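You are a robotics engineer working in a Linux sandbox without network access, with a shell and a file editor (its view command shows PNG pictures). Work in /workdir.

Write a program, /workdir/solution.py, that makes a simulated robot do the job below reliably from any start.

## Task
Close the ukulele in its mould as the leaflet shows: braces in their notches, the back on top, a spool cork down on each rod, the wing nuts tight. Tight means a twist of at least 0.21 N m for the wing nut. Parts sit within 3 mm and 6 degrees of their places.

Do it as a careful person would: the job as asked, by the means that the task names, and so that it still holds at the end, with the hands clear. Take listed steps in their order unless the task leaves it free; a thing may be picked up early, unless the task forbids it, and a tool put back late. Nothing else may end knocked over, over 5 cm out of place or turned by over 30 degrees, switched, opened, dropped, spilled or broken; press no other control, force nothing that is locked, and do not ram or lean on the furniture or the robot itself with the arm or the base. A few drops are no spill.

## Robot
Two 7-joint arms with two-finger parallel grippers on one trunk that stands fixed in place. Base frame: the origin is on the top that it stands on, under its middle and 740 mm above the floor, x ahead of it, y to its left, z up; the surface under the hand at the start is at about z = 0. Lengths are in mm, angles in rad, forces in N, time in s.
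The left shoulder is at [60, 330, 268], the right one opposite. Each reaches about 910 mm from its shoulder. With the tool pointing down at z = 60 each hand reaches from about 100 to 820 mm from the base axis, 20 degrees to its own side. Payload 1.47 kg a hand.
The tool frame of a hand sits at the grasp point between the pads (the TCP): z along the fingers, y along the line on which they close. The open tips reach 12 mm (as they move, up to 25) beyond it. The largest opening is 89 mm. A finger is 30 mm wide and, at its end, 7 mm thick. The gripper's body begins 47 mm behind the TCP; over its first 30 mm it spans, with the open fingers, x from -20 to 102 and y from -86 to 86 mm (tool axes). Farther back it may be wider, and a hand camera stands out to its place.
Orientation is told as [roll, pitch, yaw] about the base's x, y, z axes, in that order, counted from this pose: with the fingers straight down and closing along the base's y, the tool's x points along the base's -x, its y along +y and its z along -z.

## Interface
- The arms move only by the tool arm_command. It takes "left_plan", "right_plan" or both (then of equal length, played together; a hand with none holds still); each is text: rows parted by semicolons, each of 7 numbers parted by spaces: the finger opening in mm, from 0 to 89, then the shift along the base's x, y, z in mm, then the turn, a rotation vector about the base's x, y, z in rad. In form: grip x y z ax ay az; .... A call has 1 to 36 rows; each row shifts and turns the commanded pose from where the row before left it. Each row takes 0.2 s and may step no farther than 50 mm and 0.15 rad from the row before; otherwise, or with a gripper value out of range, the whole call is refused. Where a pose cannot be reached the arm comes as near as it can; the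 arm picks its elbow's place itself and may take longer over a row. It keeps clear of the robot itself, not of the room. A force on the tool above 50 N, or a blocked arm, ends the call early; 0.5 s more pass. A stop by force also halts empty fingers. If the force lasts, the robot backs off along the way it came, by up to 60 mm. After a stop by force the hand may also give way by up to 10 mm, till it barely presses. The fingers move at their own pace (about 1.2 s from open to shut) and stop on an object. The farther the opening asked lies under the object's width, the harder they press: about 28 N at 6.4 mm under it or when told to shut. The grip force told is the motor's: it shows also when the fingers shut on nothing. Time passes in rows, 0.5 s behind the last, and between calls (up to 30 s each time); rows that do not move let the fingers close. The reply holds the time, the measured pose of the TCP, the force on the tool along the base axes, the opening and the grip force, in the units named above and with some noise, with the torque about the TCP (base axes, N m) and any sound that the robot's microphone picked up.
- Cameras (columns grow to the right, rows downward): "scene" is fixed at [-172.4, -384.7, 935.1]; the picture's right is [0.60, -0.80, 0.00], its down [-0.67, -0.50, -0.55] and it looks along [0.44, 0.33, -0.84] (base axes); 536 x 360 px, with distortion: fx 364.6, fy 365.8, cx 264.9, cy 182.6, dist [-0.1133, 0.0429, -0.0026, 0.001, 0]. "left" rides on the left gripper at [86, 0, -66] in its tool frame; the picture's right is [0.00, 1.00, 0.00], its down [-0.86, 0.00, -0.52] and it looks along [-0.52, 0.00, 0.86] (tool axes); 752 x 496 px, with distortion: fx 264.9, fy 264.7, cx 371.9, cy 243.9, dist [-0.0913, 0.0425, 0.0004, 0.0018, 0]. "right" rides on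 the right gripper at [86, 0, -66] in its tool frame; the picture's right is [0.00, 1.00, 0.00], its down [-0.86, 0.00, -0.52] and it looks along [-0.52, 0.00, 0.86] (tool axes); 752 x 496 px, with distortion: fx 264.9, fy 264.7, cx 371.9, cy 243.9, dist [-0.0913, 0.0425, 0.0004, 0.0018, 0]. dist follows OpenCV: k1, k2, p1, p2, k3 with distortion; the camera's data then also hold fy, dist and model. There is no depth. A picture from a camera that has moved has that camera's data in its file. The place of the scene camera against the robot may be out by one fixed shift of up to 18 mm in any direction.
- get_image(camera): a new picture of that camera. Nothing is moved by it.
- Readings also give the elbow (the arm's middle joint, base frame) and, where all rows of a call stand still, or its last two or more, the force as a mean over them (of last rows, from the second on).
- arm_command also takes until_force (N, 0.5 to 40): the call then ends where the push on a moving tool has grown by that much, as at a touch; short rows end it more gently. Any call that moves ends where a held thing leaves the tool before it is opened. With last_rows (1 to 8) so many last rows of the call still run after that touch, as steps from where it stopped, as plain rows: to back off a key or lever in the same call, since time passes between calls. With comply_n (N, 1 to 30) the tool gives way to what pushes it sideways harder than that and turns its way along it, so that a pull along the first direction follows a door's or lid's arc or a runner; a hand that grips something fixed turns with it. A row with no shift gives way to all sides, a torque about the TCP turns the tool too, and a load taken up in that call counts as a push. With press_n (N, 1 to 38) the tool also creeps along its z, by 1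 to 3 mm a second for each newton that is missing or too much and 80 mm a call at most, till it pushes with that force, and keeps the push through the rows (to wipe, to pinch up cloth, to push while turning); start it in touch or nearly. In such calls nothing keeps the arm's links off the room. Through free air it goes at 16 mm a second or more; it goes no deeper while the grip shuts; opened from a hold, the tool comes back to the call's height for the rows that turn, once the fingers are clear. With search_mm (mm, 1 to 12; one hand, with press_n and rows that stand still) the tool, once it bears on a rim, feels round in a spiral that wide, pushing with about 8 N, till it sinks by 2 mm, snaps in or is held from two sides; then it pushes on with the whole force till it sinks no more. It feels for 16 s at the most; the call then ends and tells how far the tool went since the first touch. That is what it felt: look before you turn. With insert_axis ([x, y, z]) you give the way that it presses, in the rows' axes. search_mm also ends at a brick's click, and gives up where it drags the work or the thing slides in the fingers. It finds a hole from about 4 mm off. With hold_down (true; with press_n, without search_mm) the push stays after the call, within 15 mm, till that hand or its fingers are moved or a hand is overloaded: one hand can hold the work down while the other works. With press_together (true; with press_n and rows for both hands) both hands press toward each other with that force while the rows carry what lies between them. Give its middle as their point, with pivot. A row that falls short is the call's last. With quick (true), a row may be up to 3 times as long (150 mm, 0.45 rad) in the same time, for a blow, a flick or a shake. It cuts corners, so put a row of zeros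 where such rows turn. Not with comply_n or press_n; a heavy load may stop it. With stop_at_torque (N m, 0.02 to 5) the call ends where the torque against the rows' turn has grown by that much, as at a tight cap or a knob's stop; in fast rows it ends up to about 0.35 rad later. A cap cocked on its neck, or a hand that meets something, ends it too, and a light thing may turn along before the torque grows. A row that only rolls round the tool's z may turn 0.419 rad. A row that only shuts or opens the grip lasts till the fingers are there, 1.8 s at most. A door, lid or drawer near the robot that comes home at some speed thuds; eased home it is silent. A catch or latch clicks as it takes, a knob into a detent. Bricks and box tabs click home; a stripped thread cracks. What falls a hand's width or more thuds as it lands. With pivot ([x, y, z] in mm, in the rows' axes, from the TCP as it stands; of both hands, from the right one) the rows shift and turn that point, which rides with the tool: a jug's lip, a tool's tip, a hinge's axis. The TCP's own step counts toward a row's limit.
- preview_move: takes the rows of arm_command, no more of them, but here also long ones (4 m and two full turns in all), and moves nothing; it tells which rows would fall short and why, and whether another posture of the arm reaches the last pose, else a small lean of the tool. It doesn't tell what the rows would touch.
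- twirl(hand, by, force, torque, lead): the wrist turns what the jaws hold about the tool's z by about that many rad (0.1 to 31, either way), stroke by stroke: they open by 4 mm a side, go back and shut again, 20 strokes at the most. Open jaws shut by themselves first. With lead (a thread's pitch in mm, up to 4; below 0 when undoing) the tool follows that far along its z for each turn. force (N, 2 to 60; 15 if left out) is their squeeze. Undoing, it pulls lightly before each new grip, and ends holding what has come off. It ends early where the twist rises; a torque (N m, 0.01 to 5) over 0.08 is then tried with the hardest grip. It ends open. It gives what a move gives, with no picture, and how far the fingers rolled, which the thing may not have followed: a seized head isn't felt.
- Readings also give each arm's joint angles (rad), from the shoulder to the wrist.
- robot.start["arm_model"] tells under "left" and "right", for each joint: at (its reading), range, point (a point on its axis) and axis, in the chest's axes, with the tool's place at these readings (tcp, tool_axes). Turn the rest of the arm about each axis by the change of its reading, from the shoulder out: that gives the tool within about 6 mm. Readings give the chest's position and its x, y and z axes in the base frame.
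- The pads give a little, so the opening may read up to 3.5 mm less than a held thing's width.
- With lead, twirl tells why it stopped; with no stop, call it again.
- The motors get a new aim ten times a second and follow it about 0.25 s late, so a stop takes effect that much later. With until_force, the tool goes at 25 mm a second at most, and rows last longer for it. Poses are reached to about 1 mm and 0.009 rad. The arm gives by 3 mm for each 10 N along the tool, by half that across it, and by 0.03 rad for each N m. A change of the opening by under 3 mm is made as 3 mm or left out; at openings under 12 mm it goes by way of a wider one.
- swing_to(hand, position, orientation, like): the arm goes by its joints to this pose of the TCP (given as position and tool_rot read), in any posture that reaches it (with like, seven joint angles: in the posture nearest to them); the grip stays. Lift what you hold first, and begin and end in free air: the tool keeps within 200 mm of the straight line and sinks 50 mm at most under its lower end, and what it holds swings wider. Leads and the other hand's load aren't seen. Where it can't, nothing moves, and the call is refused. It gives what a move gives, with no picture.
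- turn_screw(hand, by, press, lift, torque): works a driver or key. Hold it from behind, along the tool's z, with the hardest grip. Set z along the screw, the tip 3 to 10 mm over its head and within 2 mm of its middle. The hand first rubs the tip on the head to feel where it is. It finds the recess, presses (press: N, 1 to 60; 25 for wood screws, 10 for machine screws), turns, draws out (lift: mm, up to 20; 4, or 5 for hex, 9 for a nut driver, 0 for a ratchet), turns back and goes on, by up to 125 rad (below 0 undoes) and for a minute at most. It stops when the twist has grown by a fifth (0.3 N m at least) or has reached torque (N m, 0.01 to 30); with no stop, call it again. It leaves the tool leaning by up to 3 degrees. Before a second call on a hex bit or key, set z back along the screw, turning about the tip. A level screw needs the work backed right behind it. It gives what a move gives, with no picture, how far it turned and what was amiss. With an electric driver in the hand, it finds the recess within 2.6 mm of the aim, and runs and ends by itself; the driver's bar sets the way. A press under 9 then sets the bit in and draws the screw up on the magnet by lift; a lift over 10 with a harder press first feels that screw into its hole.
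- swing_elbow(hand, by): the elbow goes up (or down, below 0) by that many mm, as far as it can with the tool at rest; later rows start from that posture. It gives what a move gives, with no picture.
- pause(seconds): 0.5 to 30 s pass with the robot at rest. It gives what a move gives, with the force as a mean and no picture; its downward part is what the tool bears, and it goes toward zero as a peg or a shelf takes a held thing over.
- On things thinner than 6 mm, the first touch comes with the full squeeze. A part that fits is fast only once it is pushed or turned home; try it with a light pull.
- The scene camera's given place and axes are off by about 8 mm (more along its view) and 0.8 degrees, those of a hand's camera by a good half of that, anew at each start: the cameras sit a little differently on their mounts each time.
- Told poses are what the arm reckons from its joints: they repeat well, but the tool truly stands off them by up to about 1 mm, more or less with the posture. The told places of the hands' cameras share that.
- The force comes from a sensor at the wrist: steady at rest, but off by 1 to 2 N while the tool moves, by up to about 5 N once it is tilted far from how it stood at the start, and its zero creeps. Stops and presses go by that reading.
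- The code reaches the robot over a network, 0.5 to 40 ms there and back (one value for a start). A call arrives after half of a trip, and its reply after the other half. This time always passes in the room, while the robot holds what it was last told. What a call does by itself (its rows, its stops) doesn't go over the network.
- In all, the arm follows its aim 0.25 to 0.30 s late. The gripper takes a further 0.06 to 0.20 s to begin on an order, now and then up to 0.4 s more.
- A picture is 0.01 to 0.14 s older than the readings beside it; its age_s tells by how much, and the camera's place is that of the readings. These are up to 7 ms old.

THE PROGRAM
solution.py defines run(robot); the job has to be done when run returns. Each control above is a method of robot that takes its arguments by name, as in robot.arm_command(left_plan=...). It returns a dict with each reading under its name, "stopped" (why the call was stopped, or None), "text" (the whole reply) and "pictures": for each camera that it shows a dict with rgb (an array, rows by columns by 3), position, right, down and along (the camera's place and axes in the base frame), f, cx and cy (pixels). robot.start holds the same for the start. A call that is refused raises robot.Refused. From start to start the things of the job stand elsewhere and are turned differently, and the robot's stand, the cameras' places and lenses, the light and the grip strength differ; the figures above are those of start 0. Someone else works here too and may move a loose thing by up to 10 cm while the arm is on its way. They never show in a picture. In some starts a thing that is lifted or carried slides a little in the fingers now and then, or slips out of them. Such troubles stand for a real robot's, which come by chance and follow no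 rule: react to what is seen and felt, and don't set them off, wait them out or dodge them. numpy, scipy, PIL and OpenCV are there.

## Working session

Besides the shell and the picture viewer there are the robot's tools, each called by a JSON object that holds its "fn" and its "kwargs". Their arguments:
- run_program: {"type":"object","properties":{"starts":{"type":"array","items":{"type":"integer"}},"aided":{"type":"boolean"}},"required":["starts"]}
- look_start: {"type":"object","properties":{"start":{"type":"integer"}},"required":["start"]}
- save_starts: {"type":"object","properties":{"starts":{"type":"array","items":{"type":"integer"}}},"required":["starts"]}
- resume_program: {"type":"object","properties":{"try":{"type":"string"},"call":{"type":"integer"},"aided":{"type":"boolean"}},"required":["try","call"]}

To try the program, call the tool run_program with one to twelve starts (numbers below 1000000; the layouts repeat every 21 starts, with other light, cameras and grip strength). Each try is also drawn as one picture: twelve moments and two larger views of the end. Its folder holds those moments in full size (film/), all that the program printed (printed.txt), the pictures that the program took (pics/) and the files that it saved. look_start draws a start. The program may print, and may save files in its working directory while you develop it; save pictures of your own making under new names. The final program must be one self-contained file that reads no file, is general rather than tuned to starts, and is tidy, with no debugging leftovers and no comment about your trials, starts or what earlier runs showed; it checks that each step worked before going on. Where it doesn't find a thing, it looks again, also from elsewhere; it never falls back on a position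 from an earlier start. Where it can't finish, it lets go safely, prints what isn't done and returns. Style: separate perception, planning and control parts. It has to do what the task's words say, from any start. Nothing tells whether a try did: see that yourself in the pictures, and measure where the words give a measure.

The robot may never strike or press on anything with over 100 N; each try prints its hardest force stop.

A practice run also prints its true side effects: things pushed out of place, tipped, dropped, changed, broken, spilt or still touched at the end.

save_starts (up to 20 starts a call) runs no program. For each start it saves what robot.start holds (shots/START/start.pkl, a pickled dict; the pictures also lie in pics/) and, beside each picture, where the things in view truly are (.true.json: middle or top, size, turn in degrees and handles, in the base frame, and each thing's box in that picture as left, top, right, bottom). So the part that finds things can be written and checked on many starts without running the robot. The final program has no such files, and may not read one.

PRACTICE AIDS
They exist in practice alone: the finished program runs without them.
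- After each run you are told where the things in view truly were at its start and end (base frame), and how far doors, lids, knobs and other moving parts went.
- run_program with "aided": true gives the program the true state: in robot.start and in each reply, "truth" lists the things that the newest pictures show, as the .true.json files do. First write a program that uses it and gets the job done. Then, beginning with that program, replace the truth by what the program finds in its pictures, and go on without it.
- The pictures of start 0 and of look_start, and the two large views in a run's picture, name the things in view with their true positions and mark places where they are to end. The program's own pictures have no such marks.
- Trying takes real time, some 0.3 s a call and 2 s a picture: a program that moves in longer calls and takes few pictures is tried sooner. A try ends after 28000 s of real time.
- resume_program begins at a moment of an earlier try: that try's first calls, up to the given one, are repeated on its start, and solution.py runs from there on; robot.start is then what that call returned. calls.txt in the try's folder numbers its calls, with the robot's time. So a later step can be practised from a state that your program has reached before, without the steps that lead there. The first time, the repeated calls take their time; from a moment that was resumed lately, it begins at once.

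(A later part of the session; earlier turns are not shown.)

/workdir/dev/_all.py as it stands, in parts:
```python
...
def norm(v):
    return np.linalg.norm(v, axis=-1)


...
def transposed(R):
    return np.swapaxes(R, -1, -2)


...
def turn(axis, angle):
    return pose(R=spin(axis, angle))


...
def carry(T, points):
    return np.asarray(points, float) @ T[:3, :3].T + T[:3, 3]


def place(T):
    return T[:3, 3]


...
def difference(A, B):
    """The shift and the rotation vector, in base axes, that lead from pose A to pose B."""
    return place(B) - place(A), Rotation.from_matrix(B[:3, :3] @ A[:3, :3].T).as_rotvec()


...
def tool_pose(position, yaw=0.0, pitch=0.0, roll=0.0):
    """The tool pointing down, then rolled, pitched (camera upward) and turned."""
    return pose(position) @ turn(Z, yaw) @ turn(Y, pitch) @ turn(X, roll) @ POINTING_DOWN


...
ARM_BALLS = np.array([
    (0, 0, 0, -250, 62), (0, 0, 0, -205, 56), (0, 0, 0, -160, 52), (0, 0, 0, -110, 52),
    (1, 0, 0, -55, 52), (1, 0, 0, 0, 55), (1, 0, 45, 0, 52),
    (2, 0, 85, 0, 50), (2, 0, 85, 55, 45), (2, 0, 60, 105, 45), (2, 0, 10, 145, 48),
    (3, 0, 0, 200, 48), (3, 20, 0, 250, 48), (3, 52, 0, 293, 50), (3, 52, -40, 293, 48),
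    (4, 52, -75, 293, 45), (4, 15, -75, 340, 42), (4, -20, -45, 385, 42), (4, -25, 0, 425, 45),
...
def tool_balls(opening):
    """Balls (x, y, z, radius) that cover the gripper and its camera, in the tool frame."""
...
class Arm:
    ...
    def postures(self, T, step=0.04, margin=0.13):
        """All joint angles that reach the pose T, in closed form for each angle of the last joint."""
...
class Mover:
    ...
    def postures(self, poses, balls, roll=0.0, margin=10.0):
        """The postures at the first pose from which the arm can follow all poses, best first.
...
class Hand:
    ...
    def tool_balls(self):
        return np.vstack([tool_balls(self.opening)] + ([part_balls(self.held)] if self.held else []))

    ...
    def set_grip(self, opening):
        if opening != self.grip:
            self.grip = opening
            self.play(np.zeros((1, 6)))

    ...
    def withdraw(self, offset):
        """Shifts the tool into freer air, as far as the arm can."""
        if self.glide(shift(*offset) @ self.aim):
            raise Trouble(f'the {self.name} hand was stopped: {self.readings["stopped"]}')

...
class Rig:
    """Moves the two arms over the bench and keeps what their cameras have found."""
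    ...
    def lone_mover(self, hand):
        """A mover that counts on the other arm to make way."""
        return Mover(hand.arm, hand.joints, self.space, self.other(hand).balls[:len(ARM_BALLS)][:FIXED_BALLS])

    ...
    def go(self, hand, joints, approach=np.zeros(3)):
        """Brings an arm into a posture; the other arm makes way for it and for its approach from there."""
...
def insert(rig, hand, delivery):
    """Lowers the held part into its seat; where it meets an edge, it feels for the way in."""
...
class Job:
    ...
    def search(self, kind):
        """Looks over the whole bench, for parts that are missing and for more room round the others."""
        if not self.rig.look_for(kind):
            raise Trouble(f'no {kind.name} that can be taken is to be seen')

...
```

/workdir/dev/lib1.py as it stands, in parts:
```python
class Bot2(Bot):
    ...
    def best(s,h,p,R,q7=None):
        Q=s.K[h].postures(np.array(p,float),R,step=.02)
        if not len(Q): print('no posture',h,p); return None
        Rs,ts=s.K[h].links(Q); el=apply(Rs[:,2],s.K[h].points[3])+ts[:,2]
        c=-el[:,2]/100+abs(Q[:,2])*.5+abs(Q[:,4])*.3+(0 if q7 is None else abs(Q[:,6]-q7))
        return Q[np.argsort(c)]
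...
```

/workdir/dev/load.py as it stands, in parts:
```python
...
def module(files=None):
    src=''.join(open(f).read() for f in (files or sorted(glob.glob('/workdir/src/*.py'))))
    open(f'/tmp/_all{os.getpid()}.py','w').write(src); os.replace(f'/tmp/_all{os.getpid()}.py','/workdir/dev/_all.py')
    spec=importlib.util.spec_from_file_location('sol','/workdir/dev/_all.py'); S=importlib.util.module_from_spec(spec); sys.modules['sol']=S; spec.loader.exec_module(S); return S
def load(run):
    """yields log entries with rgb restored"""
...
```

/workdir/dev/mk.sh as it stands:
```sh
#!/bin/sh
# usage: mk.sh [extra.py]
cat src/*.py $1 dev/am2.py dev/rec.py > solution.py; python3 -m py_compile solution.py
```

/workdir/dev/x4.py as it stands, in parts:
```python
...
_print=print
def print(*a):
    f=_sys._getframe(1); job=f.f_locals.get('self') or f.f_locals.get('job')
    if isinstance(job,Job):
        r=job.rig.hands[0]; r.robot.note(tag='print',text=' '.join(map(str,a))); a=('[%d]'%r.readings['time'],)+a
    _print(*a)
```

```bash
cd /workdir && cat > dev/x7.py <<'EOF'
# experiment: keep-out round an arm's foot
def run(robot):
    rig=Rig(robot); out=[]; R,Lh=rig.hands
    for h in rig.hands: h.withdraw(80*Z); h.set_grip(47)
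    def goto(h,T):
        q,c=rig.lone_mover(h).postures([T],tool_balls(47),margin=10)
        if not len(c): return False
        try: rig.go(h,q[0]); return True
        except Trouble as e: return False
    foot=np.array((60,-330,0.))
    def probe(h,az,yaw,grip,zs,leans):
        u=carry(turn(Z,az),X)
        for z in zs:
            for pitch,roll in leans:
                T=tool_pose(foot+260*u+z*Z,az+yaw,pitch,roll); a,b=difference(h.told_pose,T)
                plan='; '.join(' '.join('%.4f'%v for v in (grip,*r)) for r in (np.r_[a,b],np.r_[-220*u,0,0,0]))
                try: t=robot._r.preview_move(**{h.name+'_plan':plan})['text']
                except robot.Refused as e: t='REF '+str(e)
                out.append((h.name,az,yaw,grip,h.opening,z,pitch,roll,t,R.joints,Lh.joints))
    goto(R,tool_pose(foot+(100,-330,420),math.pi/2))
    for az in np.radians((0,45,90)):
        for yaw in np.radians(range(0,360,45)):
            if not goto(Lh,tool_pose(foot+carry(turn(Z,az),280*X)+400*Z,az+yaw)): _print('skip',az,yaw); continue
            probe(Lh,az,yaw,47,(26,70,120),[(0,0),(.3,0),(-.3,0),(.55,0),(-.55,0),(.8,0)])
            probe(Lh,az,yaw,47,(26,),[(0,.3),(0,-.3),(0,.6),(0,-.6)])
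            if az>1: probe(Lh,az,yaw,0,(26,),[(0,0),(.55,0),(-.55,0)]); probe(Lh,az,yaw,88,(26,),[(0,0)])
    Lh.set_grip(0); probe(Lh,az,yaw,0,(26,),[(0,0),(.55,0),(-.55,0)]); probe(Lh,az,yaw,47,(26,),[(0,0),(.55,0),(-.55,0)])
    goto(Lh,tool_pose((350,400,420),math.pi))
    for az in np.radians((0,60)):
        for yaw in np.radians(range(0,360,45)):
            if not goto(R,tool_pose(foot+carry(turn(Z,az),330*X)+380*Z,az+yaw)): _print('skip',az,yaw); continue
            probe(R,az,yaw,47,(26,70),[(0,0),(.3,0),(-.3,0),(.55,0),(-.55,0),(.8,0),(0,.6),(0,-.6)])
    _pk.dump(out,open('probe.pkl','wb')); _print(len(out),out[0][8])
EOF
sh dev/mk.sh "dev/x4.py dev/x7.py"
```

```text
(no output)
```

{"fn": "run_program", "kwargs": {"starts": [48]}}

```text
start 48: the program ran to its end; ended at 72 s after 472 calls; force stops 0; side effects: none; picture: runs/022_start48/film.png
truly, at the start (base frame, mm): middle brace middle [260.0, -182.0, 7.0], turned 154.0 degrees; short brace middle [194.0, 328.0, 7.0], turned 11.0 degrees; long brace middle [196.0, 55.0, 11.0], turned -38.0 degrees; ukulele back middle [375.0, 310.0, 13.0], turned -179.0 degrees; clamp spool middle [408.0, -244.0, 9.0], turned -60.0 degrees; clamp spool middle [417.0, -166.0, 9.0], turned 73.0 degrees; clamp spool middle [556.0, -313.0, 9.0], turned -19.0 degrees; wing nut middle [548.0, -236.0, 7.0], turned 80.0 degrees; wing nut middle [169.0, -326.0, 7.0], turned -98.0 degrees; wing nut middle [491.0, 122.0, 7.0], turned -154.0 degrees; wing nut middle [242.0, -270.0, 7.0], turned 45.0 degrees; wing nut middle [199.0, -198.0, 7.0], turned -86.0 degrees; ukulele leaflet middle [617.0, 40.0, 133.0], turned -90.0 degrees; rectifier valve middle [418.0, -339.0, 57.0], turned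 -90.0 degrees; power valve middle [333.0, -339.0, 49.0], turned -90.0 degrees; power valve middle [248.0, -339.0, 49.0], turned -90.0 degrees
truly, at the end (base frame, mm): middle brace middle [260.0, -182.0, 7.0], turned 154.0 degrees; short brace middle [194.0, 328.0, 7.0], turned 11.0 degrees; long brace middle [196.0, 55.0, 11.0], turned -38.0 degrees; ukulele back middle [375.0, 310.0, 13.0], turned -179.0 degrees; clamp spool middle [83.0, 22.0, 9.0], turned 89.0 degrees; clamp spool middle [83.0, -206.0, 9.0], turned -112.0 degrees; clamp spool middle [408.0, -244.0, 9.0], turned -60.0 degrees; clamp spool middle [417.0, -166.0, 9.0], turned 73.0 degrees; clamp spool middle [556.0, -313.0, 9.0], turned -19.0 degrees; wing nut middle [548.0, -236.0, 7.0], turned 80.0 degrees; wing nut middle [169.0, -326.0, 7.0], turned -98.0 degrees; wing nut middle [491.0, 122.0, 7.0], turned -154.0 degrees; wing nut middle [242.0, -270.0, 7.0], turned 45.0 degrees; wing nut middle [199.0, -198.0, 7.0], turned -86.0 degrees; brace rest middle [198.0, 48.0, 4.0], turned -90.0 degrees; power valve middle [248.0, -339.0, 49.0], turned -90.0 degrees
skip 0.0 0.0
skip 0.0 0.7853981633974483
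skip 0.0 1.5707963267948966
skip 0.0 2.356194490192345
skip 0.0 3.141592653589793
skip 0.0 3.9269908169872414
skip 0.0 4.71238898038469
skip 0.0 5.497787143782138
skip 1.5707963267948966 0.0
skip 1.5707963267948966 0.7853981633974483
skip 1.5707963267948966 1.5707963267948966
skip 1.5707963267948966 2.356194490192345
skip 1.5707963267948966 3.141592653589793
skip 1.5707963267948966 3.9269908169872414
skip 1.5707963267948966 4.71238898038469
skip 1.5707963267948966 5.497787143782138
438 left hand would fall short: row 2 (row 2: the arm would meet the robot's body; short by 136.0 mm and 0.0 rad; no clear posture reaches the last pose from here)
real s 357 cpu 3
```

```bash
cd /workdir; cat > dev/pb.py <<'EOF'
import pickle,re,sys,numpy as np,collections
P=pickle.load(open(f'/workdir/runs/{sys.argv[1]}/probe.pkl','rb')); G=collections.OrderedDict()
for h,az,yaw,grip,op,z,pitch,roll,t,*_ in P:
    m=re.search(r'\(row (\d): (.*?); short by ([\d.]+) mm and ([\d.]+)',t)
    s='  ok' if not m else ('%4d'%(40+float(m[3])) if m[1]=='2' else '  r1')+('b' if 'body' in m[2] else 'o' if 'other' in m[2] else 'j' if 'joint' in m[2] else 's')
    G.setdefault((h[0],round(np.degrees(az)),round(np.degrees(yaw)),grip,round(op)),[]).append(s)
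for k,v in G.items(): print('%-24s'%(k,),''.join(v))
print(set(re.search(r'\(row (\d): (.*?);',p[8])[2] for p in P if 'short by' in p[8]))
EOF
python3 dev/pb.py 022_start48
```

```text
('l', 45, 0, 47, 47)      176b 146b 208b 116b 244o  94b 176b 147b 197b 117o 248o 106b 176o 145o 194o 123o 220o  94o 176b 171b 176b 162b
('l', 45, 45, 47, 47)     136b 121b 157o 109b 183o 107b 123b 120b 151o 117b 175o 118b 120o 112o 156o 114o 176o 107b 117b 162b 109b 193b
('l', 45, 90, 47, 47)     153b 149b 153b 143b 153b 136b 140b 136b 140b 131b 139b 125b 138o 136b 139b 132b 139b 125b 132b 193o 118b 248o
('l', 45, 135, 47, 47)    125b 147o 112b 161o 110b 167b 116o 145o 116b 165o 118b 171o 118o 154o 105o 168o 106b 160o 117b 157o 113b 172o
('l', 45, 180, 47, 47)    123b 191o  96b 244o  92b  r1o 124b 179o  99b 248o 103b  r1o 124o 165o  94o 220o  91b  r1o 120b 123b 117b 121b
('l', 45, 225, 47, 47)    118b 157o 105b 189o 105b 215s 116o 151o 113b 179o 116b 213s 117o 146o 101o 164o 105b 219s 146o 109b  r1b 107b
('l', 45, 270, 47, 47)    153b 153b 149b 153b 143b 173s 140b 140b 138b 140b 131b  r1o 138b 140b 138b 139b 132b  r1o 191o 132b 249o 120b
('l', 45, 315, 47, 47)    131b 117b 146o 110b 156o 112b 120b 117b 145o 118b 156o 120b 121o 112o 145o 107b 151o 107b 156o 118b 190o 113b
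('l', 90, 315, 0, 0)      138b 106b 206o
('l', 90, 315, 47, 0)     138b 106b 206o
('r', 0, 0, 47, 47)       213b 194b  r1b 135b  r1b  95b 178b  r1b 202b 149b  r1b 116b  r1b 108b 172b 257b
('r', 0, 45, 47, 47)      198b 147j 216j 116b 235b 116b 117b  r1b 172j 134j 227j 124b 249b 125b 121b  r1j
('r', 0, 90, 47, 47)      183j 161j 171b 158b 157b 150b 125b  r1b 160j 145b 148j 146b 147b 146b 125b  r1j
('r', 0, 135, 47, 47)     183j 224b 117j 225j 114b 216j 117b 231b 161j 215j 135j 249j 124b 246j 120b 246j
('r', 0, 180, 47, 47)     182b 190b 103j  r1b  94b  r1j 117b 121b 159j 248j 116j  r1j 106b  r1j 117b 135j
('r', 0, 225, 47, 47)     183b 215j 117j 227j 114b 252b 225j 117b 160j 215j 135j 246b 124b 245j 253b 121b
('r', 0, 270, 47, 47)     182b 161j 161j 154b 160b 150b  r1j 125b 159j 145j 145b 146j 146b 139b  r1j 125b
('r', 0, 315, 47, 47)     183b 121b 223b 114b 224j 116b 231b 117b 159j 134b 215j 124b 249j 125b 244j 120b
('r', 60, 0, 47, 47)      193b 145b 228b 114b  r1b  89b 174b 164b 175b 147b 252b 117b  r1b 103b 168b 164b
('r', 60, 45, 47, 47)     199b 146j 215j 106b 227j 102b 103b  r1b 170j 122j 227b 113b 248b 114b 106b  r1j
('r', 60, 90, 47, 47)     183b 161j 161j 139b 154b 259b 116b  r1b 159j 135j 145j 132b 146b 149b 116b  r1j
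('r', 60, 135, 47, 47)    182j 223b 117j 224j 106b 216j 109b 231b 160j 215j 113b 249j 114b 248j 114b 245j
('r', 60, 180, 47, 47)    183j 227b 105b  r1b  88b  r1j 112b 120b 160j 249j 117b  r1j 101b  r1j 111b 117b
('r', 60, 225, 47, 47)    183b 215j 117j 227j 102b 257b 224j 105b 159j 215j 109b 244b 113b 246j 249j 106b
('r', 60, 270, 47, 47)    182b 161j 161j 155b 139b 147b  r1b 116b 159j 147j 134j 146b 132b 134b  r1j 116b
('r', 60, 315, 47, 47)    183b 117j 223b 107b 225j 107b 231b 109b 160j 114b 215j 114b 253b 116b 244j 114b
{'joint 4, 7 at its end (1 is at the shoulder)', "the arm would meet the robot's body", 'joint 4 at its end (1 is at the shoulder)', 'joint 2, 4 at its end (1 is at the shoulder)', 'the arm is stretched', 'the arm would meet the other arm'}
```

```bash
cd /workdir && export OMP_NUM_THREADS=1 OPENBLAS_NUM_THREADS=1 && cat > dev/pf.py <<'EOF'
import sys,re; sys.path.insert(0,'dev')
from load import *
from scipy.optimize import least_squares
S=module(); D=[]
for run in sys.argv[1:]:
  for h,az,yaw,grip,op,z,pitch,roll,t,*_ in pickle.load(open(f'/workdir/runs/{run}/probe.pkl','rb')):
    m=re.search(r'\(row (\d): (.*?); short by ([\d.]+) mm and ([\d.]+)',t)
    if m and m[1]=='2' and 'body' in m[2] and float(m[4])<0.01:
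        r=40+float(m[3]); T=S.tool_pose(r*np.array((np.cos(az),np.sin(az),0))+(0,0,z),az+yaw,pitch,roll)
        if h=='left' or r<150 and S.norm((S.place(T)-200*T[:3,2])[:2])>190: D.append((T,h[0],np.degrees(az),np.degrees(yaw),z,pitch,roll,r))
Ts=np.array([d[0] for d in D]); print(len(D))
def gaps(tool,base):
    P=tool[:,:3]@S.transposed(Ts[:,:3,:3])+Ts[:,None,:3,3]
    return (S.norm(P[:,:,None]-base[:,:3])-tool[:,3,None]-base[:,3]).reshape(len(Ts),-1)
tool=S.OPEN_TOOL; b0=S.ARM_BALLS[:4,1:]+(0,0,268,0)
g=gaps(tool,b0).min(1); print('present model',np.percentile(g,[0,10,50,90,100]))
def base(v): return np.array([(v[2*i],0,z,v[2*i+1]) for i,z in enumerate((0,35,70,105,140,175))])
f=least_squares(lambda v:np.r_[gaps(tool,base(v)).min(1),0.03*v[::2]],np.tile((0,65.),6),loss='soft_l1'); g=gaps(tool,base(f.x)).min(1); print(base(f.x),np.percentile(g,[0,10,50,90,100]))
rng=np.random.default_rng(0); best=None
def mk(v):
    t=v[:28].reshape(7,4); return np.vstack([t,t*(1,-1,1,1)]),v[28:].reshape(-1,4)
for k in range(12):
    v0=np.r_[np.array([(0,48,0,15),(0,52,-25,18),(0,65,-55,20),(0,25,-85,38),(-40,0,-100,25),(88,0,-75,28),(0,0,-140,42)],float).ravel(),np.array([(0,0,20,62),(0,0,75,65),(0,0,130,58)],float).ravel()]; v0=v0+rng.normal(size=len(v0))*4
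    f=least_squares(lambda v:np.r_[gaps(*mk(v)).min(1),0.03*(v-v0)],v0,loss='soft_l1',max_nfev=80)
    if best is None or f.cost<best.cost: best=f
t,b=mk(best.x); g=gaps(t,b).min(1); print(t[:7],b,np.percentile(g,[0,10,50,90,100]),sep='\n')
for d,x in zip(D,g):
    if abs(x)>3: print(d[1],np.array(d[2:]),round(x,1))
EOF
python3 dev/pf.py 022_start48
```

```text
174
present model [-4.82 -1.14 10.81 22.67 41.36]
[[  4.66   0.     0.    62.91]
 [ 46.27   0.    35.    31.66]
 [ 13.88   0.    70.    64.54]
 [-20.23   0.   105.    57.26]
 [ 81.3    0.   140.   -39.2 ]
 [ 15.17   0.   175.    51.34]] [-15.77  -9.2    0.01   7.16  20.62]
[[   0.36   23.45    2.92   25.76]
 [  -5.24   50.66  -25.29    8.47]
 [   0.18   65.49  -48.5    11.58]
 [  15.14   28.33 -103.06   40.89]
 [ -32.37    8.71  -89.47   27.47]
 [  87.92   -0.    -82.14   22.76]
 [   1.04   -0.1  -140.59   39.48]]
[[  9.6   -3.66  18.8   60.79]
 [ 15.02  -1.23  65.88  67.01]
 [ -0.16  -9.62 140.62  73.06]]
[-12.42  -2.3   -0.01   1.8   19.98]
l [ 45.     0.    26.     0.55   0.   116.  ] -4.7
l [ 45.    0.   70.    0.3   0.  147. ] 4.5
l [ 45.  45.  70.   0.   0. 123.] -8.4
l [ 45.   45.   26.    0.   -0.6 193. ] 4.5
l [ 45.   90.  120.    0.8   0.  125. ] -5.3
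l [ 45.  135.   70.   -0.3   0.  116. ] -3.3
l [ 45.  180.   70.   -0.3   0.   99. ] -3.2
l [ 45.  180.   26.    0.    0.6 117. ] 6.1
l [ 45. 315.  26.   0.   0. 131.] -6.1
l [ 45. 315.  70.   0.   0. 120.] -12.4
l [ 90. 315.  26.   0.   0. 138.] 3.9
l [ 90. 315.  26.   0.   0. 138.] 3.9
r [  0.     0.    26.     0.55   0.   135.  ] 7.8
r [  0.   90.   70.    0.8   0.  146. ] 5.2
r [ 60.     0.    26.     0.55   0.   114.  ] -5.3
r [ 60.    0.   70.    0.3   0.  147. ] 5.8
r [ 60.     0.    70.     0.55   0.   117.  ] 8.1
r [ 60.   90.   70.    0.8   0.  149. ] 20.0
r [ 60.   315.    70.     0.55   0.   114.  ] -3.1
```

```bash
cd /workdir && cat > dev/x7.py <<'EOF'
# experiment: keep-out round an arm's foot
def run(robot):
    rig=Rig(robot); out=[]; R,Lh=rig.hands
    for h in rig.hands: h.withdraw(80*Z); h.set_grip(47)
    def goto(h,T):
        q,c=rig.lone_mover(h).postures([T],tool_balls(47),margin=10)
        if not len(c): _print('no posture'); return False
        try: rig.go(h,q[0]); return True
        except Trouble as e: _print(e); return False
    def probe(h,foot,az,yaw,zs,leans,r0=240):
        u=carry(turn(Z,az),X)
        for z in zs:
            for pitch,roll in leans:
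                T=tool_pose(foot+r0*u+z*Z,az+yaw,pitch,roll); a,b=difference(h.told_pose,T)
                plan='; '.join(' '.join('%.4f'%v for v in (47,*r)) for r in (np.r_[a,b],np.r_[-(r0-40)*u,0,0,0]))
                try: t=robot._r.preview_move(**{h.name+'_plan':plan})['text']
                except robot.Refused as e: t='REF '+str(e)
                out.append((h.name,az,yaw,int(foot[1]),h.opening,z,pitch,roll,t,R.joints,Lh.joints))
    foot=np.array((60,-330,0.))
    goto(R,tool_pose(foot+(100,-330,420),math.pi/2))
    goto(Lh,tool_pose((300,-120,370),0.6))
    for az in np.radians((-20,0,20,45,70,90)): probe(Lh,foot,az,0,range(-110,60,15),[(0,0)],215)
    for az in np.radians((0,20,45)):
        probe(Lh,foot,az,0,(-10,10,30,50,70,90,110,140),[(0.9,0),(1.3,0)],200)
    for yaw in np.radians((45,90,135,160,180,200,225,270,315)):
        goto(Lh,tool_pose((300,-120,370),0.3+yaw))
        s=math.cos(yaw); r=-math.sin(yaw)
        probe(Lh,foot,0,yaw,(-20,0,26,48,70,110),[(0,0),(.3*s,0),(.6*s,0),(.4*s,.4*r),(.4*s,-.4*r)],200)
    goto(Lh,tool_pose((330,200,370),0.3))
    for az in np.radians((0,45,90)): probe(Lh,np.zeros(3),az,0,range(-80,200,40),[(0,0)],260)
    goto(Lh,tool_pose((160,660,420),-math.pi/2)); goto(R,tool_pose((300,120,370),-0.6)); foot=np.array((60,330,0.))
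    for az in np.radians((20,0,-45,-90)): probe(R,foot,az,0,range(-95,60,30),[(0,0)],215)
    _pk.dump(out,open('probe.pkl','wb')); _print(len(out))
EOF
sh dev/mk.sh "dev/x4.py dev/x7.py"
```

```text
(no output)
```

{"fn": "run_program", "kwargs": {"starts": [48], "aided": true}}

```text
start 48: the program ran to its end; ended at 39 s after 454 calls; force stops 0; side effects: none; picture: runs/023_start48/film.png
truly, at the start (base frame, mm): middle brace middle [260.0, -182.0, 7.0], turned 154.0 degrees; short brace middle [194.0, 328.0, 7.0], turned 11.0 degrees; long brace middle [196.0, 55.0, 11.0], turned -38.0 degrees; ukulele back middle [375.0, 310.0, 13.0], turned -179.0 degrees; clamp spool middle [408.0, -244.0, 9.0], turned -60.0 degrees; clamp spool middle [417.0, -166.0, 9.0], turned 73.0 degrees; clamp spool middle [556.0, -313.0, 9.0], turned -19.0 degrees; wing nut middle [548.0, -236.0, 7.0], turned 80.0 degrees; wing nut middle [169.0, -326.0, 7.0], turned -98.0 degrees; wing nut middle [491.0, 122.0, 7.0], turned -154.0 degrees; wing nut middle [242.0, -270.0, 7.0], turned 45.0 degrees; wing nut middle [199.0, -198.0, 7.0], turned -86.0 degrees; ukulele leaflet middle [617.0, 40.0, 133.0], turned -90.0 degrees; rectifier valve middle [418.0, -339.0, 57.0], turned -90.0 degrees; power valve middle [333.0, -339.0, 49.0], turned -90.0 degrees; power valve middle [248.0, -339.0, 49.0], turned -90.0 degrees
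truly, at the end (base frame, mm): middle brace middle [260.0, -182.0, 7.0], turned 154.0 degrees; short brace middle [194.0, 328.0, 7.0], turned 11.0 degrees; long brace middle [196.0, 55.0, 11.0], turned -38.0 degrees; ukulele back middle [375.0, 310.0, 13.0], turned -179.0 degrees; clamp spool middle [83.0, 22.0, 9.0], turned 89.0 degrees; clamp spool middle [83.0, -206.0, 9.0], turned -112.0 degrees; clamp spool middle [408.0, -244.0, 9.0], turned -60.0 degrees; clamp spool middle [417.0, -166.0, 9.0], turned 73.0 degrees; clamp spool middle [556.0, -313.0, 9.0], turned -19.0 degrees; wing nut middle [548.0, -236.0, 7.0], turned 80.0 degrees; wing nut middle [169.0, -326.0, 7.0], turned -98.0 degrees; wing nut middle [491.0, 122.0, 7.0], turned -154.0 degrees; wing nut middle [242.0, -270.0, 7.0], turned 45.0 degrees; wing nut middle [199.0, -198.0, 7.0], turned -86.0 degrees; brace rest middle [198.0, 48.0, 4.0], turned -90.0 degrees; ukulele leaflet middle [617.0, 40.0, 133.0], turned -90.0 degrees
no posture
no posture
435
real s 326 cpu 4
```

```bash
cd /workdir && python3 dev/pb.py 023_start48
```

```text
('l', -20, 0, -330, 47)    r1s  r1s  r1s  r1s  r1s  r1s  r1s  r1s  r1s  r1s  r1s  r1s
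('l', 0, 0, -330, 47)     128b 123b 144b 174b 194b 194b 194b 194b 189b 182b 182b 182b  r1o  r1s  r1o  r1s  r1o  r1s  r1o  r1s  r1o  r1s  r1o  r1s  r1o  r1s  r1o  r1s
('l', 20, 0, -330, 47)    122b 122b 143b 173b 193b 193b 193b 193b 188b 181b 181b 181b  81b  ok  81b  55b 104b 109b 110b 109b 110b 109b 110b 106b  98b 100b  98b  96b
('l', 45, 0, -330, 47)    117b 117b 137b 168b 188b 188b 188b 188b 183b 177b 177b 177b  76b  ok  76b  51b 100b 106b 106b 106b 106b 106b 106b 102b  94b  97b  94b  92b
('l', 70, 0, -330, 47)    110b 110b 130b 162b 181b 181b 181b 181b 177b 171b 171b 171b
('l', 90, 0, -330, 47)    104b 104b 123b 156b 175b 175b 175b 175b 174b 174b 174b 174b
('l', 0, 45, -330, 47)    135b 133b 129b 161b  r1o 135b 133b 119b 155b  r1o 135b 125b 119b 151b  r1o 123o 121b 124b 151b  r1o 123o 121b 124b 146b  r1o 123b 119b 114b 133o  r1o
('l', 0, 90, -330, 47)    156b 156b 156b  r1o  r1o 158b 158b 158b  r1o  r1o 158b 158b 158b  r1o  r1o 151b 151b 151b  r1o  r1o 146b 146b 146b  r1o  r1o 146b 146b 146b 194o  r1o
('l', 0, 135, -330, 47)   130b  r1s  r1o  r1s  r1o 130o  r1s  r1o  r1s  r1o 129o  r1s  r1o  r1s  r1o 125o  r1s  r1o  r1o  r1o 124o  r1o  r1o  r1o  r1o 118b  r1o  r1o  r1o  r1o
('l', 0, 160, -330, 47)   143b  r1o  r1o  r1o  r1o 143b  r1o  r1o  r1o  r1o 131b  r1o  r1o  r1o  r1o 131b  r1o  r1o  r1o  r1o 131b  r1o  r1o  r1o  r1o 121o  r1o  r1o  r1o  r1o
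('l', 0, 180, -330, 47)   140b  r1o  r1o  r1o  r1o 140b  r1o  r1o  r1o  r1o 129b  r1o  r1o  r1o  r1o 129b  r1o  r1o  r1o  r1o 129b  r1o  r1o  r1o  r1o 120o  r1o  r1o  r1o  r1o
('l', 0, 200, -330, 47)   143b 119b  93b 114b  r1o 143b 110b  84b 106b  r1o 131b 108b 104b 103b  r1o 131b  r1o  r1o 113b  r1o 131b  r1o  r1o 115b  r1o 121o  r1o  r1o  r1o  r1o
('l', 0, 225, -330, 47)   130b 121b 109b 135b  r1o 130o 119b 106b 135b  r1o 128o 116b 115b 124b  r1o 128o 119b 123b 124b  r1o 125o 120b 123b 124b  r1o 116b 119b 114b 118o  r1o
('l', 0, 270, -330, 47)   156b 156b 156b  r1o  r1o 158b 158b 158b  r1o  r1o 158b 158b 158b  r1o  r1o 150b 150b 150b  r1o  r1o 146b 146b 146b  r1o  r1o 146b 146b 146b 198o  r1o
('l', 0, 315, -330, 47)   134b  r1s  r1o  r1s  r1o 134b  r1s  r1o  r1s  r1o 134b  r1s  r1o  r1s  r1o 128o  r1s  r1o  r1o  r1o 125o  r1o  r1o  r1o  r1o 121b  r1o  r1o  r1o  r1o
('l', 0, 0, 0, 47)        121b 162b 142b 121b 110b 101b  90b
('l', 45, 0, 0, 47)       121b 162b 142b 122b 116b 106b  94b
('l', 90, 0, 0, 47)        r1b  r1b  r1b  r1b  r1b  r1b  r1b
('r', 20, 0, 330, 47)      r1o  r1o  r1o  r1o  r1o  r1o
('r', 0, 0, 330, 47)      125b 177b 194b 194b  r1o  r1o
('r', -45, 0, 330, 47)    118b 171b 189b 189b 178o 178o
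('r', -90, 0, 330, 47)    104b 159b 177b  r1o  r1o  r1o
{'the arm would meet the other arm', "the arm would meet the robot's body", 'the arm is stretched'}
```

```bash
cd /workdir && ls && ls dev src && wc -l src/*.py
```

```text
__pycache__
bak
dev
dump.py
pics
runs
shots
solution.py
src
start0
v
dev:
_all.py
_res.py
am.py
am2.py
bz.py
c1.py
c2.py
c3.py
c4.py
c5.py
cal0.pkl
cl.py
d1.py
d2.py
dry.py
e1.py
e2.py
e3.py
e4.py
e5.py
e6.py
ed.py
f1.py
f2.py
f3.py
fake.py
fake2.py
fs.py
fs2.py
fs3.py
g1.py
gr.py
gs.py
h1.py
hm.py
kin.py
lg.py
lib0.py
lib1.py
load.py
m1.py
m2.py
mk.sh
mkres.py
mont.py
mv.py
n1.py
o2.py
o3.py
o4.py
ortho.py
p1.py
p1n.py
p2.py
p3.py
pb.py
pf.py
rd.py
rec.py
rs.py
see.py
sfm.py
sl.py
sph.py
sph2.py
sv.py
sw.py
t1.py
tr.py
tru.py
x1.py
x2.py
x3.py
x4.py
x5.py
x6.py
x7.py
y1.py

src:
10_head.py
20_robot.py
30_things.py
35_grid.py
40_picture.py
50_find.py
52_check.py
55_bench.py
60_space.py
62_views.py
64_grasps.py
66_moves.py
70_hand.py
75_rig.py
77_handling.py
80_job.py
   128 src/10_head.py
   127 src/20_robot.py
   153 src/30_things.py
    17 src/35_grid.py
   202 src/40_picture.py
   218 src/50_find.py
    44 src/52_check.py
   111 src/55_bench.py
   137 src/60_space.py
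    45 src/62_views.py
   146 src/64_grasps.py
   268 src/66_moves.py
   139 src/70_hand.py
   253 src/75_rig.py
   281 src/77_handling.py
   128 src/80_job.py
  2397 total
```

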